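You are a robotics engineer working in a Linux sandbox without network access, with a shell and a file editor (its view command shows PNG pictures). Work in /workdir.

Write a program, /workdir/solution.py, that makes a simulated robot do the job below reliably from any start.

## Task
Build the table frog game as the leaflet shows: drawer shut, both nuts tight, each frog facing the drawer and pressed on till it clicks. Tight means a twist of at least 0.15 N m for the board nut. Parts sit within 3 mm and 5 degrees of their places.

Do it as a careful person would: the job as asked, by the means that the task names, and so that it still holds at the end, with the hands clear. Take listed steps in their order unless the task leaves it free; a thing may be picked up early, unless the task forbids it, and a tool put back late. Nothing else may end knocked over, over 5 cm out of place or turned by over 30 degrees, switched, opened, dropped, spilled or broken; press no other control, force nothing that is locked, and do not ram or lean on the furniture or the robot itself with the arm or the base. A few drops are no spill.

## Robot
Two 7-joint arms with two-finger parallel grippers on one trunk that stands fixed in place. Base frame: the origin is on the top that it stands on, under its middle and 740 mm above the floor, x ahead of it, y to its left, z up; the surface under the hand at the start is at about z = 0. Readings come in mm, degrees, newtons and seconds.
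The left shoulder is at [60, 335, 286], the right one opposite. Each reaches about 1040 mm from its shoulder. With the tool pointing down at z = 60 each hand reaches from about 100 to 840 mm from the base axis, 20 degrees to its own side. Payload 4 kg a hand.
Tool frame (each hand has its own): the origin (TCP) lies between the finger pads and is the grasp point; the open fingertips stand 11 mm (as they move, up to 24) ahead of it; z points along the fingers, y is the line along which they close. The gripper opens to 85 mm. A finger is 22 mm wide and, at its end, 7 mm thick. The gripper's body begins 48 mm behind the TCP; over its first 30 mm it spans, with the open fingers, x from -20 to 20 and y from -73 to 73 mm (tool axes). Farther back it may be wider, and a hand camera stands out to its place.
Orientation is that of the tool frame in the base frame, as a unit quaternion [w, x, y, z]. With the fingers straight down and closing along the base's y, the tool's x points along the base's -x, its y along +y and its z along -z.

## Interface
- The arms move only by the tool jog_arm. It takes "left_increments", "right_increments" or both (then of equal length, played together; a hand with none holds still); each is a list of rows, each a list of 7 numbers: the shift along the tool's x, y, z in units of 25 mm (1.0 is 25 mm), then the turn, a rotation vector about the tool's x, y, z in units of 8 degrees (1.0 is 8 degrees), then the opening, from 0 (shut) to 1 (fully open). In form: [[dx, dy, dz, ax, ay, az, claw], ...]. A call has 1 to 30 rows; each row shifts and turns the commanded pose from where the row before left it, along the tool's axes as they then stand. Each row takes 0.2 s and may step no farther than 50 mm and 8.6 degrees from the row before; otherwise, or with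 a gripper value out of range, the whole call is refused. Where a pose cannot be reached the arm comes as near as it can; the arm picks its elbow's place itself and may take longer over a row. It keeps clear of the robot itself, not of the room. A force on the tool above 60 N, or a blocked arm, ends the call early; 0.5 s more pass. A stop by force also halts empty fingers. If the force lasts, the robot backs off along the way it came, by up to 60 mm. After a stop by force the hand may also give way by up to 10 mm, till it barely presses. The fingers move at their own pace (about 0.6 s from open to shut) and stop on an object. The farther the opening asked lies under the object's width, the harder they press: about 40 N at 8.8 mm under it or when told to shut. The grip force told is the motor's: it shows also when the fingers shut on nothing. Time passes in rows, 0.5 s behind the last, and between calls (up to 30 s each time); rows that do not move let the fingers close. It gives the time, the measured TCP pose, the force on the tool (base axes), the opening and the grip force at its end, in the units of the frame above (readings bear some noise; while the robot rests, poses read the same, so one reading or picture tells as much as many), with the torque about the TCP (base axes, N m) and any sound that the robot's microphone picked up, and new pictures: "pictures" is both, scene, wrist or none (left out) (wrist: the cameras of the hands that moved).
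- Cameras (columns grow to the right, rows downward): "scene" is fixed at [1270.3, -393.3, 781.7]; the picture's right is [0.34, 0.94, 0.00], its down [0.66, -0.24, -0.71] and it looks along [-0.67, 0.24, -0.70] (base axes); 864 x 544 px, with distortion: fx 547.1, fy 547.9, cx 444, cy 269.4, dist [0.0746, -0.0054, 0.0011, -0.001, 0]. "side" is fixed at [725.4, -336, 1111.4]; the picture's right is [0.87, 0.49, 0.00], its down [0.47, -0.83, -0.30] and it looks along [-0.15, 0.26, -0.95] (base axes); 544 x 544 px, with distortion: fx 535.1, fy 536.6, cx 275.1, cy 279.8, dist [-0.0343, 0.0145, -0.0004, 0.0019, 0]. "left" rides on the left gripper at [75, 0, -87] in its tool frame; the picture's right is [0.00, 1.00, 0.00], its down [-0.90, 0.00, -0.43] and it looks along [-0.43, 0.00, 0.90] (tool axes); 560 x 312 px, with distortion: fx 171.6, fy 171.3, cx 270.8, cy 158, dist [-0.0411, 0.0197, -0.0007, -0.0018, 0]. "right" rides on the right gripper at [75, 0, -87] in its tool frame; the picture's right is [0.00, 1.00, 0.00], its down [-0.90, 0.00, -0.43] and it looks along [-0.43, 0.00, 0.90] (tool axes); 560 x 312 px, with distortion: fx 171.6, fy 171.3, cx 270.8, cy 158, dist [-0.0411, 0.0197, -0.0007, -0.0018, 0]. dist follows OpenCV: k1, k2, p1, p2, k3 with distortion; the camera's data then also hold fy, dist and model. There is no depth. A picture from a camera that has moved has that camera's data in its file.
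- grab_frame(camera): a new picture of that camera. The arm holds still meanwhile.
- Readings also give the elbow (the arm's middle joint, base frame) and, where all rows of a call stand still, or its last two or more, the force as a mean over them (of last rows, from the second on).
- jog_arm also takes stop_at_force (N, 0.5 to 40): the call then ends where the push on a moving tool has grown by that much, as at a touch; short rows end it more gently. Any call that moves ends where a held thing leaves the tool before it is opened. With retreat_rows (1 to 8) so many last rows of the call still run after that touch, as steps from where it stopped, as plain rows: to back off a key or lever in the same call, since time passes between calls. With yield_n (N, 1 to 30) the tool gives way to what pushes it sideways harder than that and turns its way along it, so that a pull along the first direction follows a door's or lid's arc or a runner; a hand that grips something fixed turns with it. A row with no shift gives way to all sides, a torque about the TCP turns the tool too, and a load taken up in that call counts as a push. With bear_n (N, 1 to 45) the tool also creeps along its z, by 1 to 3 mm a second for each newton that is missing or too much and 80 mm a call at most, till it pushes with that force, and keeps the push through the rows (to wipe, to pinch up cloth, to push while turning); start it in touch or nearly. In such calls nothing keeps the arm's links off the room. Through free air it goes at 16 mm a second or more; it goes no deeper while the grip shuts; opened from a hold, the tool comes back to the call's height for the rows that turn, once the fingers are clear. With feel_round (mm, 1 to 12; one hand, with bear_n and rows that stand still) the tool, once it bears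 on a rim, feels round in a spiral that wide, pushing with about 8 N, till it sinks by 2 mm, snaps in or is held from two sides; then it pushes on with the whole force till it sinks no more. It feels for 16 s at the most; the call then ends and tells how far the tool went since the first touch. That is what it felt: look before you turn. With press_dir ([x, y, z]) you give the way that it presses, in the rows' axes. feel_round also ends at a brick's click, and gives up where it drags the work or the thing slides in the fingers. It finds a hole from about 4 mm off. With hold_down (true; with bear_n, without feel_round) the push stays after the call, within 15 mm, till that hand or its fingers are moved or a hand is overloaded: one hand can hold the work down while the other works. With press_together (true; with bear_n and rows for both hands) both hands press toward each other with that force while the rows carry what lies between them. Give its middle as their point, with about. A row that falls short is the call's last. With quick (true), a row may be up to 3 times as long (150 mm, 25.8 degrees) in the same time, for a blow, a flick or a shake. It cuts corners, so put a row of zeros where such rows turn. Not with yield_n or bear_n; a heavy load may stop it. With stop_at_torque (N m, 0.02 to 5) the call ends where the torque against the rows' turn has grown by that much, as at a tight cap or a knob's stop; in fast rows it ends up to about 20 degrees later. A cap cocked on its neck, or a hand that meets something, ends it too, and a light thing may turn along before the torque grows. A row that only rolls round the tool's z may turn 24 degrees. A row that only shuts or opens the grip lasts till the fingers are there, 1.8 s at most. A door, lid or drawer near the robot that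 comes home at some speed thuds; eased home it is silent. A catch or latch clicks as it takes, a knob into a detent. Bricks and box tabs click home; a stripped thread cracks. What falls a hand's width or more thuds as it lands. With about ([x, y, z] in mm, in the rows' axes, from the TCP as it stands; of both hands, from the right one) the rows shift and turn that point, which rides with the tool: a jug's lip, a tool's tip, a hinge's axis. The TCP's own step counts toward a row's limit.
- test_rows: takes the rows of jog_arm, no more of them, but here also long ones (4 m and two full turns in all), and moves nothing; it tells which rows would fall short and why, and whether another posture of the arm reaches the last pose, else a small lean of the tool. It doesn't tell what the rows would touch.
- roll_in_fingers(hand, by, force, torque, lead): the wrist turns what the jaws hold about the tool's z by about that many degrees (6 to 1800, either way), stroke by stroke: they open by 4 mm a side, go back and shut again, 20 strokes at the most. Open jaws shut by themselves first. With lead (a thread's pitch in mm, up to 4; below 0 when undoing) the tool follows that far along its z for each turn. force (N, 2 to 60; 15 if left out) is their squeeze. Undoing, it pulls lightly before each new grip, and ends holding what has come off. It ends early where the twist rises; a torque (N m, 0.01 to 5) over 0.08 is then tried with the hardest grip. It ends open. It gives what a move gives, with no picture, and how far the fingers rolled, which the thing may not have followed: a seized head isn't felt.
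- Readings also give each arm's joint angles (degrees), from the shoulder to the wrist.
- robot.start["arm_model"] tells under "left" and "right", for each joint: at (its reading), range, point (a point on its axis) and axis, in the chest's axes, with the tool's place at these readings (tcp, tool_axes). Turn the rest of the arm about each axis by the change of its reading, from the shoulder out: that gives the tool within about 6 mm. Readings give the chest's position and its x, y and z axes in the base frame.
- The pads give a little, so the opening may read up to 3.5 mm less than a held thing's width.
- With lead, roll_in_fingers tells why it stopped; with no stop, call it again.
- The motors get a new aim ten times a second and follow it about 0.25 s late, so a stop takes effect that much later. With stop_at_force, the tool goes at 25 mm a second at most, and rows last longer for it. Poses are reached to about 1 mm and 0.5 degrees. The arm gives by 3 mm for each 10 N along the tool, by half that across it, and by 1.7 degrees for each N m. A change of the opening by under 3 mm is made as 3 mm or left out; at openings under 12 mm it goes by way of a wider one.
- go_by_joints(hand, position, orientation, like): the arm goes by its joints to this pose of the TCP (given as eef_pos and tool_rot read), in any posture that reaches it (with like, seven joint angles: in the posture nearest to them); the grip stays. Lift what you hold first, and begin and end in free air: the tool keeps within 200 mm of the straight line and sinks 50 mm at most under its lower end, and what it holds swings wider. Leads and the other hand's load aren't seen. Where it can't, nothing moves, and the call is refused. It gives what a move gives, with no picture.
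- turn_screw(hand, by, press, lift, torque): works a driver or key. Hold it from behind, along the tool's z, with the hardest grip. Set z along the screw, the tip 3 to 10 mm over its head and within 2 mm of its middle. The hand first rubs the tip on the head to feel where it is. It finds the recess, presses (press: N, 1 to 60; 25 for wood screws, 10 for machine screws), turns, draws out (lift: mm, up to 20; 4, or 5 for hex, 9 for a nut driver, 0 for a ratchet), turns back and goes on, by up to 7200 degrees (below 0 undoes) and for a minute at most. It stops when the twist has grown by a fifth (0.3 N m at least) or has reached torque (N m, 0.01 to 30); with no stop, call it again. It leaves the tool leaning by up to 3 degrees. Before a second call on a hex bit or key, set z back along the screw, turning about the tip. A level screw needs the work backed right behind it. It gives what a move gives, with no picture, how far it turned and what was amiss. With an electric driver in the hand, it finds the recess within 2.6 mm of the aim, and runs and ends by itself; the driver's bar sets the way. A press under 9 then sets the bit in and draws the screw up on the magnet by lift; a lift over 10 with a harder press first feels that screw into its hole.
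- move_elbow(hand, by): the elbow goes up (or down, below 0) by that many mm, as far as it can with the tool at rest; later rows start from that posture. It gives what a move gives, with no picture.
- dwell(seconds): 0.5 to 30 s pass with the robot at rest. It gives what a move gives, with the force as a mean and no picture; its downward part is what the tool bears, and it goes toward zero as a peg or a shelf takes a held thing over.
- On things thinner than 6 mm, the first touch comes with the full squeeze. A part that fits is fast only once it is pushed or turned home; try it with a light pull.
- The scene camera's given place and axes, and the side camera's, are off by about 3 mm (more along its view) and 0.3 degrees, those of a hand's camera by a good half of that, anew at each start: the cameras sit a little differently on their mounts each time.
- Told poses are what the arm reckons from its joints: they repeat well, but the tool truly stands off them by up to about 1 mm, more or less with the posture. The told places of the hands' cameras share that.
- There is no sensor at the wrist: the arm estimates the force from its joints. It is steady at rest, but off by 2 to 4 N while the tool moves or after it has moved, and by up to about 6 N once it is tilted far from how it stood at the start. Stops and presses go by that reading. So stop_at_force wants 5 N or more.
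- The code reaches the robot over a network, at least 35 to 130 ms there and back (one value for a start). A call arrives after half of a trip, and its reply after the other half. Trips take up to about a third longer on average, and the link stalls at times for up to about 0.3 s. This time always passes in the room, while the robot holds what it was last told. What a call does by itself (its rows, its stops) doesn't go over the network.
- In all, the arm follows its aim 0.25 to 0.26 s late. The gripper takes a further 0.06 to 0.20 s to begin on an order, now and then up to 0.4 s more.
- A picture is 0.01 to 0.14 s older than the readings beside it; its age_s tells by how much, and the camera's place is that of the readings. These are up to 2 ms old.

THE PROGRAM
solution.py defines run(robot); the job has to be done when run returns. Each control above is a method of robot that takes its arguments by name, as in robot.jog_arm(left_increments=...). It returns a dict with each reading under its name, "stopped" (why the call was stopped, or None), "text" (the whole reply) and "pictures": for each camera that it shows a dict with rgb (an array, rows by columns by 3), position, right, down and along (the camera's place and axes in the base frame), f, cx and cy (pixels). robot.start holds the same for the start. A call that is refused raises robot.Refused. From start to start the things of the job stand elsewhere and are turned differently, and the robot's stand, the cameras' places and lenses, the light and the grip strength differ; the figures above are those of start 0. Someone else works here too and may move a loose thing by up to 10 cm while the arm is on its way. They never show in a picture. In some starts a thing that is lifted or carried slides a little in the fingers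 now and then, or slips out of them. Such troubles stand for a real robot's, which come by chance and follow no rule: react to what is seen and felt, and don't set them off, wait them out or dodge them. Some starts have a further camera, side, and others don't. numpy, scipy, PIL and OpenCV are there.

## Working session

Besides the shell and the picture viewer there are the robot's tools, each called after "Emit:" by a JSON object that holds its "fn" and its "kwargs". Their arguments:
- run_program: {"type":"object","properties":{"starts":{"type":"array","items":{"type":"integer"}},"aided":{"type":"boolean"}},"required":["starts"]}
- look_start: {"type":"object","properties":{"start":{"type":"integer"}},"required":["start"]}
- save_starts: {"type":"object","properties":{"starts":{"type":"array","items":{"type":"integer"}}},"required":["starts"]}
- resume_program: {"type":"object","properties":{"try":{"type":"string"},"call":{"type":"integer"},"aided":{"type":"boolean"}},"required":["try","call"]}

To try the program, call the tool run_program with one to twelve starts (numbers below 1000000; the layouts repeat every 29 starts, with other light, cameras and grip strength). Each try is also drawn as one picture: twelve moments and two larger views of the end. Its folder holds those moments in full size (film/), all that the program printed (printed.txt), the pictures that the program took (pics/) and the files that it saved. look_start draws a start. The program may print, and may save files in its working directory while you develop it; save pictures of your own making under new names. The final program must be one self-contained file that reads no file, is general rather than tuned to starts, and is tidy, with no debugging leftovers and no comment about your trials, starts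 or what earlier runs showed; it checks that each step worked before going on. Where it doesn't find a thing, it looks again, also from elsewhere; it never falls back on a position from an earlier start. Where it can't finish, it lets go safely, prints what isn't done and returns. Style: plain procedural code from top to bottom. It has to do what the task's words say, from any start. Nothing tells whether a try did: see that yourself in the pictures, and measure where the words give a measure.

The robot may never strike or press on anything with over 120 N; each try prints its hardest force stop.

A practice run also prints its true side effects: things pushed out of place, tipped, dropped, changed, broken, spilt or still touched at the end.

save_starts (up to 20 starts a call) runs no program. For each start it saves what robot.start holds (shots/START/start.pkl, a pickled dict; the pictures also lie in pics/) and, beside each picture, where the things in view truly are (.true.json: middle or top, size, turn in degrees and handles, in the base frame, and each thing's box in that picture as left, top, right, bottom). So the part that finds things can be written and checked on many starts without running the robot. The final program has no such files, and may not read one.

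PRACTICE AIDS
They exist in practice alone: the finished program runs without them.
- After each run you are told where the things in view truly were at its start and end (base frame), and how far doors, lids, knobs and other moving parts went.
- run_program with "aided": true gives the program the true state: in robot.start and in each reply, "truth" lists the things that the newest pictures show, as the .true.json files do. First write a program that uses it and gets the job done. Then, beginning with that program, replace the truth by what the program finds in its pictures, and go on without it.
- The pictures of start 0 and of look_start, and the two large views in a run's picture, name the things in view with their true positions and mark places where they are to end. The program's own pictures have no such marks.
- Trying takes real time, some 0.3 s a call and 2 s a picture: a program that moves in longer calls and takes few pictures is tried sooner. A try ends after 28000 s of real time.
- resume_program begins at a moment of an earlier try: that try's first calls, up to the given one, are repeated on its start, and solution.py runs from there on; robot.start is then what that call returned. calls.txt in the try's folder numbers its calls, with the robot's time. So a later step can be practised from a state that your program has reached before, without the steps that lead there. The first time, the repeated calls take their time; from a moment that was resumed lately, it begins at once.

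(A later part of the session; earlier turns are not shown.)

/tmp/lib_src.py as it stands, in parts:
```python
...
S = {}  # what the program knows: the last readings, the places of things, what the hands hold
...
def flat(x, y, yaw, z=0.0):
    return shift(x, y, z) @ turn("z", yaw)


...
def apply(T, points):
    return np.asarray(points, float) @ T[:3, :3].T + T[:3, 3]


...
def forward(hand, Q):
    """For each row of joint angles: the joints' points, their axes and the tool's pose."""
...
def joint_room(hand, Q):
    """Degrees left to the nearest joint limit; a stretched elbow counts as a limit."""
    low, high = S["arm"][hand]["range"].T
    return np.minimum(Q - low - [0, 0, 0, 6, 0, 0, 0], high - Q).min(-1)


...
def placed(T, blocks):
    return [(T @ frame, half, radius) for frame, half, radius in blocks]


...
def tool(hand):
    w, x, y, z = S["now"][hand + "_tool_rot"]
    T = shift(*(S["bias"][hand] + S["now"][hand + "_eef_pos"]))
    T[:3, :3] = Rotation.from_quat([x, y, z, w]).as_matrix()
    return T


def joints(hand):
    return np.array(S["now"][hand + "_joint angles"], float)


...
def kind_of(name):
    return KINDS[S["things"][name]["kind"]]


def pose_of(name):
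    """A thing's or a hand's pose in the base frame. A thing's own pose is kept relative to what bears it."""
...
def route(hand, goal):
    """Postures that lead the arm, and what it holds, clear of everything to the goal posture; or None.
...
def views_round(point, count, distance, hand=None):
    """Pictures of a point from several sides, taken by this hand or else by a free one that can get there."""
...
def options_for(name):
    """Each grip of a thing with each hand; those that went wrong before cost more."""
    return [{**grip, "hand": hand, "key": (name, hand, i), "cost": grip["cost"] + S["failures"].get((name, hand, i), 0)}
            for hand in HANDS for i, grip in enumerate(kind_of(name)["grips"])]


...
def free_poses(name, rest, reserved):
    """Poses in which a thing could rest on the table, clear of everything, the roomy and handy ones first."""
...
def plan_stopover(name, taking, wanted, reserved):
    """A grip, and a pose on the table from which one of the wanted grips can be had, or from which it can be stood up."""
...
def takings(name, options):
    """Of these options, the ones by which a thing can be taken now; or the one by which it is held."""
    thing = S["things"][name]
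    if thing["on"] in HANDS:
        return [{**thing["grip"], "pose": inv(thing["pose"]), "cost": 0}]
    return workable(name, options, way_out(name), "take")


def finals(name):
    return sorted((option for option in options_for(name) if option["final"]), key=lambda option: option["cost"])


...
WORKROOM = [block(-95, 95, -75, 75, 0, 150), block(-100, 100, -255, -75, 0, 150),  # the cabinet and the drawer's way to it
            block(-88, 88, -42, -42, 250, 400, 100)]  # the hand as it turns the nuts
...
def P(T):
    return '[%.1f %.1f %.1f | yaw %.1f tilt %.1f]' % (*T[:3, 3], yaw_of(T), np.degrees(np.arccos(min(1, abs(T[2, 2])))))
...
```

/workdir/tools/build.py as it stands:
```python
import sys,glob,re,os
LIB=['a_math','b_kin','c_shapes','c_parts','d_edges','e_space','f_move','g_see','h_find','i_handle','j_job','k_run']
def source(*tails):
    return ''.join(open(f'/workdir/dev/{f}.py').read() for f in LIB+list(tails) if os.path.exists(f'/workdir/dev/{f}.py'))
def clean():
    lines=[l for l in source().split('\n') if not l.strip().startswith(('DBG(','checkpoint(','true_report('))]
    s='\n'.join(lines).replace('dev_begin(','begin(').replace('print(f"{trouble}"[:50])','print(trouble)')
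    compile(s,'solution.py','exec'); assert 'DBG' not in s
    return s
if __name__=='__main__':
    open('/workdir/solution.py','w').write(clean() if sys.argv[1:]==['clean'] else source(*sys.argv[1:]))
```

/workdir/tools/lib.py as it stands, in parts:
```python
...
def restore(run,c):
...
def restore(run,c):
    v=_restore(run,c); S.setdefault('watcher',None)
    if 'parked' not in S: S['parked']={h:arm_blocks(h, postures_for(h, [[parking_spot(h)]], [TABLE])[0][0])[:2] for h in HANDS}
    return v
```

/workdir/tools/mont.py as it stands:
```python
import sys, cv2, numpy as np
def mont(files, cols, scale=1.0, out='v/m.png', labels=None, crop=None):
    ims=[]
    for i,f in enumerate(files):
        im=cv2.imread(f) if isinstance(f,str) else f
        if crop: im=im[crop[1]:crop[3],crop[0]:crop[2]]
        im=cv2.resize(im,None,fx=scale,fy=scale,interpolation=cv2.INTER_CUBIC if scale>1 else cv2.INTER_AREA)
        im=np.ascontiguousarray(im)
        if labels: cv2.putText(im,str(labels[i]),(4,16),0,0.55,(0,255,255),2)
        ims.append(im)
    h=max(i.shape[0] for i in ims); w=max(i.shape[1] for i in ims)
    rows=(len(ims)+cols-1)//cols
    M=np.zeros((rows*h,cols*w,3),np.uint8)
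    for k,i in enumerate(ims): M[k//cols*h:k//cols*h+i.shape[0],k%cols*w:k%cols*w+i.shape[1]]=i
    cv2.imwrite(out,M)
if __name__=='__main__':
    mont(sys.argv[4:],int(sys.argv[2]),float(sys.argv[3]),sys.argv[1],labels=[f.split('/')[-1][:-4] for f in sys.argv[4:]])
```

```bash
cd /workdir && cat > /tmp/c1.py <<'E'
exec(open('/workdir/tools/lib.py').read())
v=restore('29_34',568); last=apply(pose_of('backboard'),kind_of('backboard')['middle'])
v=restore('29_34',575)
print(v['camera'], joints('right'), joints('left'), P(tool('right')), apply(v['pose'],(0,0,290)))
c=apply(v['pose'],(0,0,290))
class M: pass
def fake_travel(hand,goal):
    way=route(hand,goal)
    print('travel',hand,goal,'room',joint_room(hand,goal),P(forward(hand,goal)[2][0]), None if way is None else len(way))
    for w in way or []: print('   ',w, joint_room(hand,w))
    S['now']={**S['now'],hand+'_joint angles':goal}
travel=fake_travel
look=lambda h: v
park=lambda *a: None
set_claw=lambda *a: None
views_round(np.array([*c[:2],40]), 4, 290,'right')
E
python3 /tmp/c1.py; ls runs/029_start34 | grep -v '^v' ; ls runs/029_start34/film
```

```text
right [  24.5   24.1    1.2   96.9  -11.7   55.5 -107.1] [-22.3  -6.1   4.1  89.6   0.3  96.5  -3.4] [465.1 -97.8 202.4 | yaw -90.1 tilt 10.0] [464.35 -18.19  41.33]
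travel right [  23.67   24.15    0.06   96.8   -11.16   55.52 -107.58] room 48.202271514097745 [464.4 -97.8 203.3 | yaw -90.0 tilt 10.0] 1
    [  23.67   24.15    0.06   96.8   -11.16   55.52 -107.58] 48.202271514097745
travel right [35.87 27.45 -0.02 87.72 -4.91 55.79 26.55] room 57.28304140730289 [473.8 -1.8 220.7 | yaw 60.0 tilt 10.0] 1
    [35.87 27.45 -0.02 87.72 -4.91 55.79 26.55] 57.28304140730289
travel right [52.52 28.21  0.04 89.95 11.33 60.99 92.09] room 55.047164904280166 [395.4 21.6 203.3 | yaw 150.0 tilt 10.0] 1
    [52.52 28.21  0.04 89.95 11.33 60.99 92.09] 55.047164904280166
travel right [ 41.2   29.91   0.03  83.5   10.54  63.72 -75.61] room 53.28159854195476 [480.7 -27.7 220.7 | yaw -30.0 tilt 10.0] 1
    [ 41.2   29.91   0.03  83.5   10.54  63.72 -75.61] 53.28159854195476
calls.txt
ck_big_frog.pkl
ck_board.pkl
ck_divider_1.pkl
ck_divider_2.pkl
ck_drawer.pkl
ck_nut_1.pkl
ck_nut_2.pkl
ck_small_frog_1.pkl
ck_small_frog_2.pkl
ck_survey.pkl
ck_wheel.pkl
film
film.png
log.txt
pics
printed.txt
solution.py
truth_end.pkl
00_0s.png
01_39s.png
02_96s.png
03_137s.png
04_236s.png
05_347s.png
06_499s.png
07_766s.png
08_1148s.png
09_1341s.png
10_1567s.png
11_1664s.png
```

```bash
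cd /workdir && diff <(sed -n '/^def swing/,/^def reach/p' runs/029_start34/solution.py) <(sed -n '/^def swing/,/^def reach/p' dev/f_move.py); tail -5 runs/029_start34/log.txt | cut -c1-250; tail -5 runs/029_start34/calls.txt; ls runs/029_start34/pics | tail -5
```

```text
53,56d52
< def swing(hand, goal, depth=0):
<     r = _swing(hand, goal, depth)
<     if depth == 0 and due(hand): drop_now(hand)
<     return r
1647.4 c631 TROUBLE no free way for the right arm
1650.6 c635 TROUBLE no free way for the right arm
1653.9 c639 TROUBLE no free way for the right arm
1657.2 c643 TROUBLE no free way for the right arm
1660.4 c647 TROUBLE no free way for the right arm
648 1663.8 s go_by_joints
649 1663.8 s grab_frame
650 1663.9 s grab_frame
651 1663.9 s grab_frame
652 1664.0 s grab_frame
702_side.png
703_left.json
703_left.png
704_right.json
704_right.png
```

View /workdir/runs/029_start34/film/11_1664s.png

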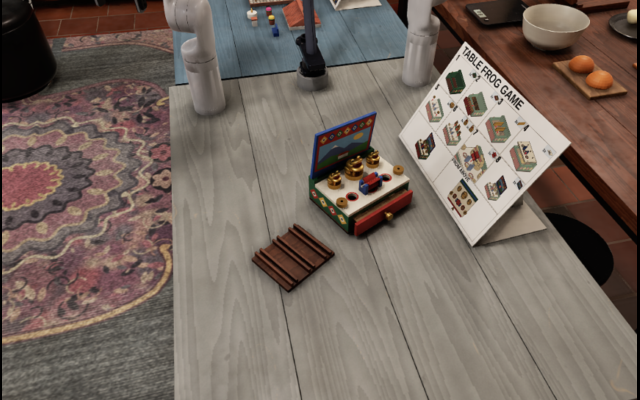

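```bash
cd /workdir && grep -n "REFUSED\|would meet" runs/029_start33/log.txt | head -3 | cut -c1-330; n=$(grep -n "REFUSED" runs/029_start33/log.txt | head -1 | cut -d: -f1); sed -n "$((n-14)),$((n+8))p" runs/029_start33/log.txt | cut -c1-300; grep -n "no way" runs/029_start3*/log.txt runs/029_start4*/log.txt runs/028*/log.txt | cut -c1-220 | head -30
```

```text
508:2354.6 c843     REFUSED go_by_joints it found no way there; nothing moved {'position': array([240.3, -52.7,  96.8]), 'orientation': array([-0. ,  0.9, -0.5, -0.1]), 'like': array([64.9, 36.3,  0.9, 98.8, -1.1, 54. , -1.6])} from [20.  15.3  0.9 94.1 -0.2 75.4 -3.1]
509:2357.3 c844     REFUSED go_by_joints it found no way there; nothing moved {'position': array([240.3, -52.7,  96.8]), 'orientation': array([-0. ,  0.9, -0.5, -0.1]), 'like': array([64.9, 36.3,  0.9, 98.8, -1.1, 54. , -1.6])} from [41.7 25.9 -0.3 96.2  0.  64.9 -2.9]
510:2358.7 c845     REFUSED go_by_joints it found no way there; nothing moved {'position': array([240.3, -52.7,  96.8]), 'orientation': array([-0. ,  0.9, -0.5, -0.1]), 'like': array([64.9, 36.3,  0.9, 98.8, -1.1, 54. , -1.6])} from [52.8 31.3 -0.8 97.3  0.3 59.7 -3. ]
2290.5 c816   locate backboard 0.94 [22.08 0.40 0.44 | 0.15 -21.03 -0.24]  2 ERR -0.5 1.2 0.2 y-0.2 t-0.1
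2290.5 c816   locate backboard 0.95 [0.02 -0.21 0.04 | -0.07 0.08 0.29]  2 ERR -0.6 1.2 0.3 y-0.3 t-0.1
2290.5 c816 fetch backboard 11 0 []
2298.3 c820   locate backboard 0.92 [0.04 0.11 -0.01 | -0.01 0.00 0.03]  2 ERR -0.6 1.2 0.2 y-0.3 t-0.1
2307.9 c824     <jog_arm> {'stop_at_force': 6} stopped in row 6 (right hand): touch
2309.8 c824 drag backboard [  0. -40.   0.] 3 [169.7 131.8 4.1 | yaw -156.3 tilt 89.9] [194.7 72.1 31.7 | yaw -30.1 tilt 0.3] [-0.1, 1.0, 1.3]
2311.8 c825   dragged [194.5 33.3 31.6 | yaw -29.9 tilt 0.5] [-1.6, 2.6, 8.6]
2314.2 c826 TROUBLE the backboard had to be drawn into the open
2327.8 c832   locate backboard 0.83 [6.06 -0.58 -2.19 | -0.20 -4.58 0.04]  2 ERR -0.5 1.0 0.5 y0.3 t0.1
2327.8 c832 fetch backboard 11 0 []
2336.6 c836   locate backboard 0.71 [0.24 0.23 0.24 | 0.01 0.04 0.08]  2 ERR -0.6 0.6 0.3 y0.2 t0.1
2336.6 c836 raise [163.2 91.0 0.0 | yaw -61.8 tilt 0.0] 128 right 0 50
2346.7 c840     <jog_arm> {'stop_at_force': 6} stopped in row 10 (right hand): touch
2350.5 c841   at the edge [-0.40 0.21 -5.64 | -0.04 -0.04 -0.08] [-0.7, 1.0, 0.9]
2354.6 c843     REFUSED go_by_joints it found no way there; nothing moved {'position': array([240.3, -52.7,  96.8]), 'orientation': array([-0. ,  0.9, -0.5, -0.1]), 'like': array([64.9, 36.3,  0.9, 98.8, -1.1, 54. , -1.6])} from [20.  15.3  0.9 94.1 -0.2 75.4 -3.1]
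2357.3 c844     REFUSED go_by_joints it found no way there; nothing moved {'position': array([240.3, -52.7,  96.8]), 'orientation': array([-0. ,  0.9, -0.5, -0.1]), 'like': array([64.9, 36.3,  0.9, 98.8, -1.1, 54. , -1.6])} from [41.7 25.9 -0.3 96.2  0.  64.9 -2.9]
2358.7 c845     REFUSED go_by_joints it found no way there; nothing moved {'position': array([240.3, -52.7,  96.8]), 'orientation': array([-0. ,  0.9, -0.5, -0.1]), 'like': array([64.9, 36.3,  0.9, 98.8, -1.1, 54. , -1.6])} from [52.8 31.3 -0.8 97.3  0.3 59.7 -3. ]
2360.0 c846     REFUSED go_by_joints it found no way there; nothing moved {'position': array([240.3, -52.7,  96.8]), 'orientation': array([-0. ,  0.9, -0.5, -0.1]), 'like': array([64.9, 36.3,  0.9, 98.8, -1.1, 54. , -1.6])} from [58.2 33.9 -1.  97.9  0.3 57.1 -3.1]
2365.6 c849     <jog_arm> {'stop_at_force': 6} stopped in row 10 (left hand): touch
2369.3 c850   at the edge [0.25 -0.28 -4.19 | 0.04 0.11 0.12] [2.4, -2.1, 3.4]
2373.3 c852   pinched [-28.30 -0.02 -5.02 | 0.12 -0.24 0.11] [4.1, -6.4, 2.0]
2375.2 c853   raised 15 [-2.66 0.30 0.64 | 0.04 -0.16 -0.00] [2.9, -4.0, 1.5]
2377.0 c854   raised 30 [-4.33 0.35 1.38 | 0.03 0.26 0.10] [3.3, -6.4, 3.1]
runs/029_start33/log.txt:508:2354.6 c843     REFUSED go_by_joints it found no way there; nothing moved {'position': array([240.3, -52.7,  96.8]), 'orientation': array([-0. ,  0.9, -0.5, -0.1]), 'like': array([64.9, 36.3,
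runs/029_start33/log.txt:509:2357.3 c844     REFUSED go_by_joints it found no way there; nothing moved {'position': array([240.3, -52.7,  96.8]), 'orientation': array([-0. ,  0.9, -0.5, -0.1]), 'like': array([64.9, 36.3,
runs/029_start33/log.txt:510:2358.7 c845     REFUSED go_by_joints it found no way there; nothing moved {'position': array([240.3, -52.7,  96.8]), 'orientation': array([-0. ,  0.9, -0.5, -0.1]), 'like': array([64.9, 36.3,
runs/029_start33/log.txt:511:2360.0 c846     REFUSED go_by_joints it found no way there; nothing moved {'position': array([240.3, -52.7,  96.8]), 'orientation': array([-0. ,  0.9, -0.5, -0.1]), 'like': array([64.9, 36.3,
runs/029_start33/log.txt:567:2724.5 c985     REFUSED go_by_joints it found no way there; nothing moved {'position': array([-182.3, -290.4,  618.8]), 'orientation': array([0.1, 0.2, 0.6, 0.7]), 'like': array([-97.9,  54.9
runs/029_start33/log.txt:568:2724.5 c985     REFUSED go_by_joints it found no way there; nothing moved {'position': array([ -13.4, -256.6,  622.9]), 'orientation': array([0.2, 0.5, 0.6, 0.6]), 'like': array([-111.2,   49
runs/029_start33/log.txt:569:2727.8 c987     REFUSED go_by_joints it found no way there; nothing moved {'position': array([-182.3, -290.4,  618.8]), 'orientation': array([0.1, 0.2, 0.6, 0.7]), 'like': array([-97.9,  54.9
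runs/029_start33/log.txt:582:2787.3 c1013     REFUSED go_by_joints it found no way there; nothing moved {'position': array([-100.6,  199.3,  684.4]), 'orientation': array([-0.2,  0.2,  0.8,  0.5]), 'like': array([ 71.4, 
runs/029_start33/log.txt:583:2789.1 c1014     REFUSED go_by_joints it found no way there; nothing moved {'position': array([-100.6,  199.3,  684.4]), 'orientation': array([-0.2,  0.2,  0.8,  0.5]), 'like': array([ 71.4, 
runs/029_start33/log.txt:584:2790.6 c1015     REFUSED go_by_joints it found no way there; nothing moved {'position': array([-100.6,  199.3,  684.4]), 'orientation': array([-0.2,  0.2,  0.8,  0.5]), 'like': array([ 71.4, 
runs/029_start33/log.txt:585:2790.6 c1015     REFUSED go_by_joints it found no way there; nothing moved {'position': array([-72.8, 197.1, 630.6]), 'orientation': array([-0.2,  0.2,  0.9,  0.4]), 'like': array([ 67.8,   1
runs/029_start33/log.txt:586:2790.6 c1015     REFUSED go_by_joints it found no way there; nothing moved {'position': array([-58. , 193.4, 605.3]), 'orientation': array([-0.1,  0.2,  0.9,  0.4]), 'like': array([ 66.1,   1
runs/029_start33/log.txt:587:2792.8 c1016     REFUSED go_by_joints it found no way there; nothing moved {'position': array([-72.8, 197.1, 630.6]), 'orientation': array([-0.2,  0.2,  0.9,  0.4]), 'like': array([ 67.8,   1
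runs/029_start33/log.txt:589:2796.5 c1017     REFUSED go_by_joints it found no way there; nothing moved {'position': array([-71.8, 196.7, 719.9]), 'orientation': array([-0.2,  0.2,  0.9,  0.4]), 'like': array([ 67.8,  14
runs/029_start33/log.txt:590:2796.5 c1017     REFUSED go_by_joints it found no way there; nothing moved {'position': array([-71.5, 199.2, 682.9]), 'orientation': array([-0.2,  0.2,  0.9,  0.4]), 'like': array([ 51.8,  12
runs/029_start33/log.txt:591:2796.5 c1017     REFUSED go_by_joints it found no way there; nothing moved {'position': array([-71.9, 198.5, 658.4]), 'orientation': array([-0.2,  0.2,  0.9,  0.4]), 'like': array([ 43.9,  11
runs/029_start33/log.txt:592:2796.5 c1017     REFUSED go_by_joints it found no way there; nothing moved {'position': array([-72. , 197.8, 644.7]), 'orientation': array([-0.2,  0.2,  0.9,  0.4]), 'like': array([ 39.9,  11
runs/029_start33/log.txt:593:2796.5 c1017     REFUSED go_by_joints it found no way there; nothing moved {'position': array([-71.9, 197.3, 637.4]), 'orientation': array([-0.2,  0.2,  0.9,  0.4]), 'like': array([ 37.9,  10
runs/029_start33/log.txt:595:2799.3 c1018     REFUSED go_by_joints it found no way there; nothing moved {'position': array([-89.9, 101.4, 821.3]), 'orientation': array([-0.2,  0.2,  0.8,  0.5]), 'like': array([102.6,  13
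runs/029_start33/log.txt:596:2799.3 c1018     REFUSED go_by_joints it found no way there; nothing moved {'position': array([-97.1, 172.8, 755.2]), 'orientation': array([-0.1,  0.2,  0.8,  0.5]), 'like': array([ 71.7,  15
runs/029_start33/log.txt:597:2799.3 c1018     REFUSED go_by_joints it found no way there; nothing moved {'position': array([-88.3, 191.9, 701.1]), 'orientation': array([-0.1,  0.2,  0.9,  0.5]), 'like': array([ 56.2,  16
runs/029_start33/log.txt:598:2799.3 c1018     REFUSED go_by_joints it found no way there; nothing moved {'position': array([-81.1, 196. , 670.8]), 'orientation': array([-0.2,  0.2,  0.9,  0.4]), 'like': array([ 48.4,  17
runs/029_start33/log.txt:599:2799.3 c1018     REFUSED go_by_joints it found no way there; nothing moved {'position': array([-77. , 196.7, 655.2]), 'orientation': array([-0.2,  0.2,  0.9,  0.4]), 'like': array([ 44.6,  17
runs/029_start33/log.txt:601:2800.8 c1019     REFUSED go_by_joints it found no way there; nothing moved {'position': array([-81.1, 196. , 670.8]), 'orientation': array([-0.2,  0.2,  0.9,  0.4]), 'like': array([ 48.4,  17
runs/029_start33/log.txt:604:2801.8 c1020     REFUSED go_by_joints it found no way there; nothing moved {'position': array([-90.4, 100.8, 821.9]), 'orientation': array([-0.2,  0.2,  0.8,  0.5]), 'like': array([102.6,  13
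runs/029_start33/log.txt:605:2801.8 c1020     REFUSED go_by_joints it found no way there; nothing moved {'position': array([-97.3, 172.6, 755.4]), 'orientation': array([-0.1,  0.2,  0.8,  0.5]), 'like': array([ 71.7,  15
runs/029_start33/log.txt:606:2801.8 c1020     REFUSED go_by_joints it found no way there; nothing moved {'position': array([-88. , 192. , 701.1]), 'orientation': array([-0.1,  0.2,  0.9,  0.5]), 'like': array([ 56.2,  16
runs/029_start33/log.txt:607:2801.8 c1020     REFUSED go_by_joints it found no way there; nothing moved {'position': array([-80.6, 196.3, 670.7]), 'orientation': array([-0.2,  0.2,  0.9,  0.4]), 'like': array([ 48.4,  17
runs/029_start33/log.txt:608:2801.8 c1020     REFUSED go_by_joints it found no way there; nothing moved {'position': array([-76.4, 197. , 655. ]), 'orientation': array([-0.2,  0.2,  0.9,  0.4]), 'like': array([ 44.6,  17
runs/029_start33/log.txt:610:2803.3 c1021     REFUSED go_by_joints it found no way there; nothing moved {'position': array([-80.6, 196.3, 670.7]), 'orientation': array([-0.2,  0.2,  0.9,  0.4]), 'like': array([ 48.4,  17
```

```bash
cd /workdir && sed -n 555,590p runs/029_start33/log.txt | cut -c1-400
```

```text
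2628.6 c952   raised 75 [-6.65 -7.85 20.31 | -0.20 -0.15 -0.01] [0.2, 2.8, 0.7]
2630.6 c953   raised 90 [0.45 -8.90 23.37 | 0.17 0.29 0.14] [0.5, 1.7, 0.2]
2630.6 c955   plumb 0.32 -12.1 [-1.95 0.17 0.42 | 0.22 -5.45 0.69] ERR! 36.3 -50.2 59.8 y0.7 t-84.5
2637.9 c958 TROUBLE the backboard had to be stood up
2664.0 c969   locate backboard 0.85 [-2.04 8.89 4.34 | 89.90 0.02 0.11]  2 ERR 0.6 1.9 0.5 y0.1 t-0.1
2664.0 c969   locate backboard 0.84 [0.02 0.08 0.02 | 0.09 -0.01 -0.04]  2 ERR 0.6 1.9 0.4 y0.1 t-0.0
2664.0 c969 fetch backboard 11 0 []
2685.2 c976   locate backboard 0.95 [1.18 -0.31 -0.01 | 0.02 0.17 0.02]  2 ERR -0.5 1.1 0.1 y0.3 t0.0
2685.2 c976 raise [181.3 69.5 0.0 | yaw 126.3 tilt 0.0] 128 left 50 0
2702.2 c982     <jog_arm> {'stop_at_force': 6} stopped in row 10 (left hand): touch
2705.6 c983   at the edge [0.82 -0.00 -3.70 | -0.20 -0.17 0.29] [0.1, -1.2, 4.0]
2724.5 c985   off the way [-124.5   43.6  139.5   95.2   42.8  117.8  -13.9] [ 85.75  44.66 -28.6   92.99  49.92  59.91 -10.87]
2724.5 c985     REFUSED go_by_joints it found no way there; nothing moved {'position': array([-182.3, -290.4,  618.8]), 'orientation': array([0.1, 0.2, 0.6, 0.7]), 'like': array([-97.9,  54.9, 105.3,  92.6,  44.6,  91. ,   0.6])} from [-124.5   43.6  139.5   95.2   42.8  117.8  -13.9]
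2724.5 c985     REFUSED go_by_joints it found no way there; nothing moved {'position': array([ -13.4, -256.6,  622.9]), 'orientation': array([0.2, 0.5, 0.6, 0.6]), 'like': array([-111.2,   49.2,  122.4,   93.9,   43.7,  104.4,   -6.7])} from [-124.5   43.6  139.5   95.2   42.8  117.8  -13.9]
2727.8 c987     REFUSED go_by_joints it found no way there; nothing moved {'position': array([-182.3, -290.4,  618.8]), 'orientation': array([0.1, 0.2, 0.6, 0.7]), 'like': array([-97.9,  54.9, 105.3,  92.6,  44.6,  91. ,   0.6])} from [-109.6   47.2  120.3   94.    45.2  106.5   -9.2]
2729.4 c988   off the way [-101.2   44.9  106.1   93.5   49.7  104.9  -10.7] [ 85.75  44.66 -28.6   92.99  49.92  59.91 -10.87]
2757.1 c998     <jog_arm> {'stop_at_force': 6} stopped in row 10 (right hand): touch
2760.8 c999   at the edge [0.35 -0.30 -5.27 | -0.52 0.09 -0.09] [-0.2, 0.1, 1.7]
2764.9 c1001   pinched [-28.16 0.26 -5.41 | -0.51 -0.41 0.00] [-2.8, 5.9, 0.2]
2766.7 c1002   raised 15 [-3.86 -0.12 1.26 | 0.08 -0.00 -0.27] [-3.6, 5.6, -0.3]
2768.5 c1003   raised 30 [-7.77 -0.05 3.72 | 0.15 -0.42 -0.24] [-0.2, 1.7, -0.6]
2770.4 c1004   raised 45 [-13.60 -5.70 12.92 | -0.10 0.30 0.06] [-0.1, 2.4, 0.1]
2772.2 c1005   raised 60 [-10.59 -7.23 17.52 | 0.00 -0.28 0.11] [0.6, 1.5, -0.3]
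2774.0 c1006   raised 75 [-6.11 -6.89 20.26 | 0.02 -0.30 0.21] [-0.9, 3.0, -0.7]
2775.8 c1007   raised 90 [4.07 -8.05 21.60 | 0.07 0.56 -0.48] [-2.7, 6.9, -3.0]
2775.8 c1009   plumb 0.33 14.5 [-11.08 -1.14 0.13 | -0.02 6.47 -0.52] ERR! 38.9 -50.4 60.2 y-0.2 t-83.5
2783.3 c1012 TROUBLE the backboard had to be stood up
2787.3 c1013     REFUSED go_by_joints it found no way there; nothing moved {'position': array([-100.6,  199.3,  684.4]), 'orientation': array([-0.2,  0.2,  0.8,  0.5]), 'like': array([ 71.4,  -0.1, -39.5,  67.2,  10.2,  51.4,  42.3])} from [ 62.    6.9 -39.1  90.8  25.7  85.9  35. ]
2789.1 c1014     REFUSED go_by_joints it found no way there; nothing moved {'position': array([-100.6,  199.3,  684.4]), 'orientation': array([-0.2,  0.2,  0.8,  0.5]), 'like': array([ 71.4,  -0.1, -39.5,  67.2,  10.2,  51.4,  42.3])} from [ 63.3   3.9 -43.4  78.7  18.9  69.   37.9]
2790.6 c1015     REFUSED go_by_joints it found no way there; nothing moved {'position': array([-100.6,  199.3,  684.4]), 'orientation': array([-0.2,  0.2,  0.8,  0.5]), 'like': array([ 71.4,  -0.1, -39.5,  67.2,  10.2,  51.4,  42.3])} from [ 64.3   2.4 -45.5  72.5  16.   60.8  39. ]
2790.6 c1015     REFUSED go_by_joints it found no way there; nothing moved {'position': array([-72.8, 197.1, 630.6]), 'orientation': array([-0.2,  0.2,  0.9,  0.4]), 'like': array([ 67.8,   1.1, -42.5,  69.9,  13.1,  56.1,  40.6])} from [ 64.3   2.4 -45.5  72.5  16.   60.8  39. ]
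2790.6 c1015     REFUSED go_by_joints it found no way there; nothing moved {'position': array([-58. , 193.4, 605.3]), 'orientation': array([-0.1,  0.2,  0.9,  0.4]), 'like': array([ 66.1,   1.8, -44. ,  71.2,  14.6,  58.5,  39.8])} from [ 64.3   2.4 -45.5  72.5  16.   60.8  39. ]
2792.8 c1016     REFUSED go_by_joints it found no way there; nothing moved {'position': array([-72.8, 197.1, 630.6]), 'orientation': array([-0.2,  0.2,  0.9,  0.4]), 'like': array([ 67.8,   1.1, -42.5,  69.9,  13.1,  56.1,  40.6])} from [ 63.9   1.7 -45.7  71.1  14.   58.4  40.2]
2796.5 c1017   off the way [ 35.9  10.5 -90.4  69.6  34.5  60.5  27.9] [-25.97  -6.05   0.73  89.6    0.08  96.45  -3.29]
2796.5 c1017     REFUSED go_by_joints it found no way there; nothing moved {'position': array([-71.8, 196.7, 719.9]), 'orientation': array([-0.2,  0.2,  0.9,  0.4]), 'like': array([ 67.8,  14.8, -71.8,  43.3,  42.3,  80.7,  32.9])} from [ 35.9  10.5 -90.4  69.6  34.5  60.5  27.9]
2796.5 c1017     REFUSED go_by_joints it found no way there; nothing moved {'position': array([-71.5, 199.2, 682.9]), 'orientation': array([-0.2,  0.2,  0.9,  0.4]), 'like': array([ 51.8,  12.6, -81.1,  56.4,  38.4,  70.6,  30.4])} from [ 35.9  10.5 -90.4  69.6  34.5  60.5  27.9]
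```

```bash
cd /workdir && cat dev/d_edges.py; grep -n "workplace\|handover\|stopover" runs/029_start41/log.txt | head -20 | cut -c1-200
```

```text
# ---------------------------------------------------------------- pictures and outlines

def project(view, points):
    """Pixels and depths of points given in the base frame."""
    p = (points - view["pose"][:3, 3]) @ view["pose"][:3, :3]
    depth = p[..., 2]
    x, y = p[..., 0] / np.maximum(depth, 1), p[..., 1] / np.maximum(depth, 1)
    k1, k2, p1, p2, k3 = view["dist"]
    r2 = np.minimum(x * x + y * y, 6.0)
    k = 1 + r2 * (k1 + r2 * (k2 + r2 * k3))
    u = x * k + 2 * p1 * x * y + p2 * (r2 + 2 * x * x)
    v = y * k + p1 * (r2 + 2 * y * y) + 2 * p2 * x * y
    K = view["K"]
    return np.stack([K[0, 0] * u + K[0, 2], K[1, 1] * v + K[1, 2]], -1), depth


def in_picture(view, pixels, depth, border=2):
    rows, columns = view["rgb"].shape[:2]
    return ((depth > 20) & (pixels[..., 0] > border) & (pixels[..., 0] < columns - 1 - border)
            & (pixels[..., 1] > border) & (pixels[..., 1] < rows - 1 - border))


def sample(image, pixels):
    grid = np.reshape(pixels, (pixels.shape[0], -1, 2)).astype(np.float32)
    values = cv2.remap(image, grid, None, cv2.INTER_LINEAR, borderMode=cv2.BORDER_REPLICATE)
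    return values.reshape(pixels.shape[:-1] + image.shape[2:])


def sight(eye, points, blocks, grow=-0.3):
    """How much of the way from the eye to each point is free of the blocks: 1 for all of it."""
    free = np.ones(len(points))
    if not len(blocks) or not len(points):
        return free
    frames, half, radius = map(np.array, zip(*blocks))
    half = half + radius[:, None] + grow
    centres, rays = frames[:, :3, 3] - eye, points - eye
    along = np.clip(rays @ centres.T / np.sum(rays ** 2, 1)[:, None], 0, 1)
    apart = np.sum(centres ** 2, 1) - 2 * along * (rays @ centres.T) + along ** 2 * np.sum(rays ** 2, 1)[:, None]
    p, b = np.nonzero(apart < np.sum(half ** 2, 1))
    start = np.einsum("bi,bij->bj", -centres, frames[:, :3, :3])[b]
    way = np.einsum("pi,pij->pj", rays[p], frames[b, :3, :3]) + 1e-7
    first, second = (-half[b] - start) / way, (half[b] - start) / way
    enter, leave = np.minimum(first, second).max(1), np.maximum(first, second).min(1)
    np.minimum.at(free, p, np.where((enter < leave) & (leave > 0), enter, 1))
    return free


def hidden(eye, points, blocks, grow=-0.3):
    """Which of the points lie behind one of the blocks, seen from the eye."""
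    return sight(eye, points, blocks, grow) < 1


def rim(egg, eye):
    """Outline rows round an ellipsoid (the unit ball's image under a 4 x 4 map) as the eye sees it."""
    eye = apply(inv(egg), eye)
    u = unit(np.cross(eye, [0.3, 0.5, 0.81]))
    circle = ring(0, 0, 0, 1, int(8 + np.linalg.norm(egg[:3, :3])))[:, :6].reshape(-1, 2, 3)[..., :2] @ [u, np.cross(unit(eye), u)]
    points = apply(egg, eye / (eye @ eye) + circle[:, 0] * np.sqrt(max(0, 1 - 1 / (eye @ eye))))
    return np.column_stack([points, unit(circle[:, 1] @ egg[:3, :3].T), np.zeros((len(points), 4))])


def behind_eggs(eye, points, eggs):
    covered = np.zeros(len(points), bool)
    for back in map(inv, eggs):
        start, way = apply(back, eye), (points - eye) @ back[:3, :3].T
        nearest = np.minimum(-(way @ start) / np.sum(way ** 2, 1), 1)
        covered |= np.linalg.norm(start + nearest[:, None] * way, axis=1) < 0.98
    return covered


def visible_outline(view, part, T, screens=()):
    """The outline's points that the view shows, with their directions, in the part's own frame."""
    eye = apply(inv(T), view["pose"][:3, 3])
    rows = np.concatenate([part["outline"]] + [rim(egg, eye) for egg in part.get("eggs", [])[1:]])
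    points, along, facing, radius = np.split(rows, [3, 6, 9], 1)
    points = points + radius * unit(np.cross(along, points - eye))
    seen = (np.sum(facing * (eye - points), 1) >= 0) & in_picture(view, *project(view, apply(T, points)), 4)
    seen[seen] = ~(behind_eggs(eye, points[seen], part["eggs"]) if "eggs" in part else hidden(eye, points[seen], part["blocks"]))
    seen[seen] = ~hidden(view["pose"][:3, 3], apply(T, points[seen]), view["screens"] + list(screens), 1.5)
    return points[seen], along[seen]


def find_edges(view, points, along, reach):
    """For outline points: the picture's normal, the nearby edge's pixel and that edge's contrast."""
    pixels = project(view, points)[0]
    tangent = unit(project(view, points + along)[0] - pixels)
    normal = tangent[:, ::-1] * [1, -1]
    steps = np.arange(-reach - 1, reach + 1.01, 0.5)
    grid = (pixels[:, None, None] + steps[:, None, None] * normal[:, None, None]
            + np.array([-1.2, 0, 1.2])[:, None] * tangent[:, None, None])
    profile = sample(view["soft"], grid).mean(2)
    slope = np.linalg.norm(profile[:, 2:] - profile[:, :-2], axis=2)
    before, middle, after = slope[:, :-2], slope[:, 1:-1], slope[:, 2:]
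    contrast = middle / (profile[:, 2:-2].max(2) + 40)
    peaks = (middle >= before) & (middle > after)
    score = peaks * np.sqrt(np.minimum(contrast, 0.3)) * np.exp(-(steps[2:-2] / reach) ** 2 * 0.7)
    pick = np.arange(len(points)), score.argmax(1)
    bow = np.maximum(2 * middle - before - after, 1e-6)
    offset = steps[2:-2][pick[1]] + 0.25 * np.clip((after - before) / bow, -1, 1)[pick]
    return normal, pixels + offset[:, None] * normal, (contrast * peaks)[pick]


def fit_outline(shots, spreads, reaches=(8, 5, 3, 2, 1.5)):
    """Fits numbers, each expected to be 0 give or take its spread, so that outlines lie on edges.

    A shot is (view, part, place, screens); place(numbers) is the part's pose. Returns the numbers and the
    share of the visible outline that lies on an edge; it is low too if the edges that run one way are missing."""
    spreads = np.array(spreads, float)
    x = np.zeros(len(spreads))
    share = 0.0
    for i, reach in enumerate(np.repeat(reaches, 2)):
        if i % 2 == 0:
            outlines = [visible_outline(view, part, place(x), screens) for view, part, place, screens in shots]
        rows, misses, weights, ways = [], [], [], []
        for (view, _, place, _), (points, along) in zip(shots, outlines):
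            if len(points) < 4:
                continue
            T = place(x)
            normal, target, contrast = find_edges(view, apply(T, points), along @ T[:3, :3].T, reach)
            pixels = project(view, apply(T, points))[0]
            moved = [project(view, apply(place(x + 0.05 * e), points))[0] for e in np.eye(len(x))]
            rows.append(np.sum((np.array(moved) - pixels) * normal, 2).T / 0.05)
            misses.append(np.sum((target - pixels) * normal, 1))
            weights.append(np.clip((contrast - 0.03) / 0.07, 0, 1))
            ways.append(np.abs(along).argmax(1))
        if sum(map(len, misses)) < 12:
            return x, 0.0
        J, miss, weight, way = map(np.concatenate, (rows, misses, weights, ways))
        step = np.zeros(len(x))
        for width in (0.6 * reach, 0.4 * reach, 0.3 * reach, 0.3 * reach):
            w = weight / (1 + ((miss - J @ step) / width) ** 2) ** 2 / max(width, 0.5) ** 2 * 0.2
            step = np.linalg.solve(J.T @ (J * w[:, None]) + np.diag(spreads ** -2), J.T @ (w * miss) - x / spreads ** 2)
        x = x + step
        found = (np.abs(miss - J @ step) < 0.8) & (weight > 0.3)
        share = min([found.mean()] + [found[way == i].mean() + 0.2 for i in (0, 1) if np.sum(way == i) >= 8])
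    return x, share
21: 258.0 c71 workplace [475.0 -50.0 0.0 | yaw -30.0 tilt 0.0] move ['small frog 1'] ['53']
22: 258.0 c71 stopover small frog 1 [409.1 139.7 18.2 | yaw -141.9 tilt 77.7]
30: 306.1 c92 workplace [475.0 -50.0 0.0 | yaw -30.0 tilt 0.0] move [] ['28']
40: 340.9 c110 workplace [474.0 -49.5 0.0 | yaw -29.9 tilt 0.0] stay [] ['3']
42: 340.9 c110 stopover drawer [390.0 -200.0 0.0 | yaw -29.9 tilt 0.0]
58: 451.6 c151 workplace [475.0 0.0 0.0 | yaw 15.0 tilt 0.0] move ['wheel'] ['84']
59: 451.6 c151 stopover wheel [650.0 140.0 0.0 | yaw 60.1 tilt 0.0]
67: 490.2 c170 workplace [475.0 0.0 0.0 | yaw 15.0 tilt 0.0] move [] ['59']
77: 525.5 c188 workplace [475.5 -0.3 0.0 | yaw 14.7 tilt 0.0] stay [] ['14']
103: 650.0 c231 workplace [475.0 0.0 0.0 | yaw -75.0 tilt 0.0] move ['board'] ['121']
104: 650.0 c231 handover board ('board', 'right', 30) ('board', 'left', 17)
114: 697.9 c255 workplace [300.0 -50.0 0.0 | yaw 105.0 tilt 0.0] move [] ['74']
115: 697.9 c255 stopover board [270.0 40.0 0.0 | yaw 104.7 tilt 0.0]
129: 762.1 c283 workplace [300.8 -48.4 0.0 | yaw 105.4 tilt 0.0] stay ['board'] ['57']
130: 762.1 c283 stopover cabinet [470.0 -20.0 0.0 | yaw 105.4 tilt 0.0]
135: 776.5 c288 workplace [475.0 0.0 0.0 | yaw -75.0 tilt 0.0] move ['board'] ['121']
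136: 776.5 c288 stopover cabinet [450.0 -20.0 0.0 | yaw 105.4 tilt 0.0]
141: 789.8 c293 workplace [475.0 0.0 0.0 | yaw -75.0 tilt 0.0] move ['board'] ['122']
142: 789.8 c293 stopover cabinet [490.0 0.0 0.0 | yaw -164.6 tilt 0.0]
147: 807.3 c298 workplace [475.0 0.0 0.0 | yaw -75.0 tilt 0.0] move ['board'] ['121']
```

```bash
cd /workdir && sed -n 1,60p dev/h_find.py && cat > /tmp/c3.py <<'E'
exec(open('/workdir/tools/lib.py').read())
v=restore('29_41',231)
T=flat(475,0,-75)
t=time.time(); fp=free_poses('board',np.eye(4),placed(T,WORKROOM)); print(len(fp),time.time()-t)
t=time.time(); r=plan_stopover('board',takings('board',options_for('board')),finals('board'),placed(T,WORKROOM)); print(r[0],time.time()-t)
for n in S['things']: print(n,S['things'][n]['on'],P(pose_of(n)))
E
python3 /tmp/c3.py; sed -n 78,104p runs/029_start41/log.txt | cut -c1-200
```

```text
# ---------------------------------------------------------------- finding things by their colours

MIDDLE = np.array([450.0, 0.0, 0.0])  # of what the arms can reach
AWAY = shift(0, 0, -5000)  # the pose of a thing that has not been found


def colours_in(view):
    """Each pixel's colour, judged against the table's grey."""
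    if "colours" not in view:
        table = np.mgrid[0:900:12, -350:350:12, 0:1].reshape(3, -1).T.astype(float)
        table = table[in_picture(view, *project(view, table))]
        table = table[~hidden(view["pose"][:3, 3], table, view["screens"] + thing_blocks(), 5)]
        seen = sample(view["soft"], project(view, table)[0]) if len(table) > 50 else view["soft"].reshape(-1, 3)
        plain = (np.ptp(seen, axis=1) < 0.38 * seen.max(1)) & (seen.max(1) > 30)
        grey = np.median(seen[plain], 0) if plain.any() else 128
        hue, saturation, value = cv2.split(cv2.cvtColor(np.float32(view["soft"] / grey), cv2.COLOR_RGB2HSV))
        by_hue = np.array([RED, BROWN, WOOD, BRASS, UNKNOWN, GREEN, UNKNOWN, BLUE, UNKNOWN, RED])
        colours = by_hue[np.digitize(hue, [9.5, 21.5, 31, 60, 95, 180, 195, 265, 335])]
        plain = saturation < np.where(colours >= GREEN, 0.17, 0.24)
        colours[plain] = np.where(value > 1.3, WHITE, GREY)[plain]
        colours[value < np.where(plain, 0.3, 0.14)] = UNKNOWN
        view["colours"] = colours
    return view["colours"]


def colours_at(view, points, screens, only=np.arange(9) > 0):
    """The colours seen toward these points; unknown where something known stands before them."""
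    pixels, depth = project(view, points)
    inside = in_picture(view, pixels, depth)
    colours = np.zeros(len(points), int)
    colours[inside] = colours_in(view)[tuple(np.round(pixels[inside]).astype(int).T[::-1])]
    ask = np.flatnonzero(only[colours])
    colours[ask[hidden(view["pose"][:3, 3], points[ask], view["screens"] + screens, 3)]] = UNKNOWN
    return colours, inside


def level_grid(centre, cell, count):
    """A square of count by count points round the centre, at its height."""
    steps = (np.arange(count) - count // 2) * cell
    return np.stack(np.meshgrid(steps, steps, [0], indexing="ij"), -1).reshape(-1, 3) + centre


def likely_spots(views, skin, main, cell, centre, radius, screens, count):
    """The centre, and where within the radius round it the pictures agree in showing the main colour amid grey."""
    cell = max(1.5 * cell, radius / 130)
    size = 2 * int(radius / cell) + 1
    grid = level_grid([*centre[:2], np.median(skin[skin[:, 3] == main, 2])], cell, size)
    colours, inside = map(np.array, zip(*(colours_at(view, grid, screens, EVIDENCE[main] > 0.5) for view in views)))
    votes, grey = ((seen.sum(0) / (inside.sum(0) + 0.3 * len(views))).reshape(size, size) ** 2
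                   for seen in (EVIDENCE[main][colours] > 0.5, colours == GREY))
    width = skin[:, :2].std(0).mean() / cell
    votes = ndimage.gaussian_filter(votes, width) - ndimage.gaussian_filter(votes, 2.5 * width)
    votes *= 0.02 + ndimage.gaussian_filter(grey, 2.5 * width)
    peaks = np.flatnonzero((votes == ndimage.maximum_filter(votes, int(3 * width) + 2)) & (votes > 1e-4))
    spots, middle = list(grid[peaks[np.argsort(-votes.ravel()[peaks])[:count]]]), grid[len(grid) // 2]
    return spots + [middle] * all(np.linalg.norm(spot - middle) > 3 * cell for spot in spots)


376 0.3791482448577881
93.69298768476602 1.8282618522644043
leaflet None [353.3 285.9 -0.0 | yaw 1.4 tilt 0.0]
cabinet None [475.5 0.6 -1.9 | yaw 14.7 tilt 0.1]
holder None [703.8 -71.7 -0.4 | yaw -19.1 tilt 0.0]
drawer None [513.9 -223.6 -2.8 | yaw 6.7 tilt 0.3]
board None [286.9 45.5 -0.5 | yaw -84.9 tilt 0.0]
wheel None [650.0 140.1 -0.1 | yaw 59.8 tilt 0.0]
big frog None [113.0 104.3 24.0 | yaw 146.8 tilt 77.6]
small frog 1 None [407.7 141.0 17.5 | yaw -146.1 tilt 78.8]
small frog 2 None [260.8 -289.7 17.7 | yaw -95.7 tilt 78.1]
nut 1 None [154.5 -12.2 -0.2 | yaw 0.0 tilt 0.0]
nut 2 None [185.2 -165.5 -0.4 | yaw 0.0 tilt 0.0]
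divider 1 holder [687.4 -118.9 9.6 | yaw -19.1 tilt 0.0]
divider 2 holder [703.8 -71.7 9.6 | yaw -19.1 tilt 0.0]
backboard holder [720.2 -24.4 9.6 | yaw -19.1 tilt 0.0]
 525.5 c188 fetch drawer 18 12 ['88', '91', '91']
 525.5 c188 pick drawer ('drawer', 'right', 64) 88 [294.7 -195.7 -1.5 | yaw -29.7 tilt 0.1] [300.0 -249.0 38.5 | yaw -29.8 tilt 20.0]
 538.6 c191   locate drawer 0.85 [-0.46 0.78 0.42 | 0.09 0.03 -0.24]  1 ERR -1.3 0.2 -1.1 y0.0 t0.0
 544.1 c195   grasp [-0.14 -0.05 -0.29 | 0.06 -0.02 0.25] opening 28.8 of 28.7 46.6
 547.1 c198   held drawer 0.85 [0.18 0.38 0.42 | 0.11 -0.21 -0.01] 1 ERR -1.5 -0.4 -1.2 y-0.1 t0.1
 557.3 c201   watch left [-1.96 333.95 119.75 | 124.14 -0.00 0.13]
 557.3 c202   held drawer 0.87 [0.34 0.46 0.44 | 0.23 -0.42 -0.08] 1 ERR -1.3 -0.6 -0.9 y-0.5 t0.5
 557.3 c203   witness 0.52 [-0.47 -0.40 2.41 | -0.01 0.03 -5.99]
 557.3 c203   held drawer 0.71 [0.34 0.43 0.27 | 0.13 -0.48 -0.05] 2 ERR -1.2 -0.6 -0.8 y-0.4 t0.5
 557.3 c203   locate cabinet 0.60 [-18.23 2.73 -0.01 | 0.27 -0.09 6.39]  2 ERR! -18.8 -3.6 -2.0 y6.1 t0.4
 557.3 c203 TROUBLE the cabinet has moved
 557.3 c203 fetch drawer 18 1 ['33']
 571.0 c206   watch left [-1.97 334.63 120.61 | 123.94 0.14 0.18]
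 571.0 c207   held drawer 0.86 [0.25 0.42 0.47 | 0.23 -0.18 -0.04] 1 ERR -1.7 -0.9 -1.3 y0.1 t-0.4
 571.0 c208   witness 0.48 [2.94 -0.50 2.46 | 0.02 0.01 0.01]
 571.0 c208   held drawer 0.73 [0.23 0.43 0.51 | 0.27 -0.19 -0.03] 2 ERR -1.7 -0.9 -1.3 y0.1 t-0.4
 571.0 c208   locate cabinet 0.41 [0.21 0.46 0.32 | -0.18 0.10 -6.42]  2 ERR! -18.7 -2.9 -1.6 y-0.3 t0.2
 571.0 c208 TROUBLE the cabinet isn't where it was
 597.3 c216   locate cabinet 0.84 [18.17 -3.87 -0.01 | -0.39 0.13 -6.42]  2 ERR -0.4 -0.4 -2.0 y-0.3 t0.1
 597.3 c216   locate cabinet 0.86 [-0.00 -0.00 0.06 | -0.01 -0.03 0.00]  2 ERR -0.5 -0.4 -1.9 y-0.3 t0.1
 597.3 c216 fetch drawer 18 1 ['35']
 605.2 c218     <go_by_joints> {'hand': 'right'} heard: thud / stopped (right hand): the held thing left the tool; the commanded pose is now the measured one
 608.2 c218 TROUBLE the drawer slipped out of the fingers
 631.0 c225   best drawer [('1.31 0.89', '[513.9 -223.6 -2.8 | yaw 6.7 tilt 0.3]'), ('1.31 0.88', '[513.9 -223.4 -2.0 | yaw 6.7 tilt 0.0]')] ERR! -2.0 -0.5 -2.8 y-0.3 t0.3
 650.0 c231   best drawer [('1.33 0.89', '[514.2 -223.4 -2.1 | yaw 6.7 tilt 0.3]'), ('1.33 0.90', '[514.3 -223.4 -1.7 | yaw 6.7 tilt 0.1]')] ERR -1.7 -0.4 -2.1 y-0.3 t0.3
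 650.0 c231 workplace [475.0 0.0 0.0 | yaw -75.0 tilt 0.0] move ['board'] ['121']
 650.0 c231 handover board ('board', 'right', 30) ('board', 'left', 17)
```

```bash
cd /workdir && grep -n "def best_fit" -A22 dev/*.py | cut -c1-200; grep -n "^def refine" -A12 dev/h_find.py | cut -c1-200; cat tools/ed.py
```

```text
dev/h_find.py:121:def best_fit(fit, T, step, enough, swivel=6):
dev/h_find.py-122-    """Starts a fit from T, then from a step to each side of it, as it may have caught on a neighbouring edge."""
dev/h_find.py-123-    best = fit(T)
dev/h_find.py-124-    for aside in np.concatenate([np.diag([step, step, swivel]), -np.diag([step, step, swivel])]):
dev/h_find.py-125-        if best[1] < enough:
dev/h_find.py-126-            best = max(best, fit(T @ flat(*aside)), key=lambda result: result[1])
dev/h_find.py-127-    return best
dev/h_find.py-128-
dev/h_find.py-129-
dev/h_find.py-130-def search(name, views, centre, radius, count):
dev/h_find.py-131-    """For the likeliest spots round the centre: how well the thing fits there, and in which pose; the best first."""
dev/h_find.py-132-    part, screens = shape_of(name), thing_blocks(name)
dev/h_find.py-133-    cell, skin, yaws = part["cell"], part["skin"], np.arange(0, part["symmetry"], 10.0)
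dev/h_find.py-134-    middle = skin[skin[:, 3] == part["colour"], :3].mean(0)
dev/h_find.py-135-    rests = [shift(*-apply(rest, middle) * [1, 1, 0]) @ rest for rest in part["rests"]]
dev/h_find.py-136-    results = []
dev/h_find.py-137-    for spot in likely_spots(views, moved_skin(rests[-1], skin), part["colour"], cell, centre, radius, screens, count) if views else []:
dev/h_find.py-138-        best, matches, fits = best_views(views, spot, cell, screens), [], []
dev/h_find.py-139-        for rest in rests:
dev/h_find.py-140-            lying = moved_skin(rest, skin)
dev/h_find.py-141-            scores = np.mean([match(view, lying[np.argsort(lying[:, 2])], cell, spot, yaws, screens) for view in best], 0)
dev/h_find.py-142-            tops = scores.max((1, 2))
dev/h_find.py-143-            for i in np.flatnonzero((tops >= np.roll(tops, 1)) & (tops >= np.roll(tops, -1))):
107:def refine(views, part, T, spreads, screens, reaches=(8, 5, 3, 2, 1.5), axes=np.eye(4)):
108-    """Fits a pose by shifts and turns along these axes; returns it and the share of the outline that is found."""
109-    middle = shift(*apply(T, part["middle"]) - axes[:3, 3]) @ axes
110-    rest = inv(middle) @ T
111-    x, share = fit_outline([(view, part, lambda x: middle @ nudge(x) @ rest, screens) for view in views], spreads, reaches)
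112-    return middle @ nudge(x) @ rest, share
113-
114-
115:def refine_on_table(views, part, T, screens, reaches=(8, 5, 3, 2, 1.5)):
116-    T = on_table(part, T)
117-    rocking = 0.15 if T[2, 2] > 0.9 else 2.5
118-    return refine(views, part, T, [6, 6, 0.6, rocking, rocking, 6 if part["symmetry"] > 10 else 0.01], screens, reaches)
119-
120-
121-def best_fit(fit, T, step, enough, swivel=6):
122-    """Starts a fit from T, then from a step to each side of it, as it may have caught on a neighbouring edge."""
123-    best = fit(T)
124-    for aside in np.concatenate([np.diag([step, step, swivel]), -np.diag([step, step, swivel])]):
125-        if best[1] < enough:
126-            best = max(best, fit(T @ flat(*aside)), key=lambda result: result[1])
127-    return best

def sub(f,a,b,n=1):
    p=f'/workdir/dev/{f}.py'; s=open(p).read(); assert s.count(a)>=1,(f,a); open(p,'w').write(s.replace(a,b) if n==0 else s.replace(a,b,n))
def redef(f,name,text):
    import re
    p=f'/workdir/dev/{f}.py'; s=open(p).read(); m=re.search(r'^def %s\(.*?(?=\n\n\n|\Z)'%name,s,re.S|re.M); assert m,(f,name)
    tail=s[m.end():]; open(p,'w').write(s[:m.start()]+text.strip('\n')+(tail if tail else '\n') if text.strip() else s[:m.start()]+tail.lstrip('\n'))
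```

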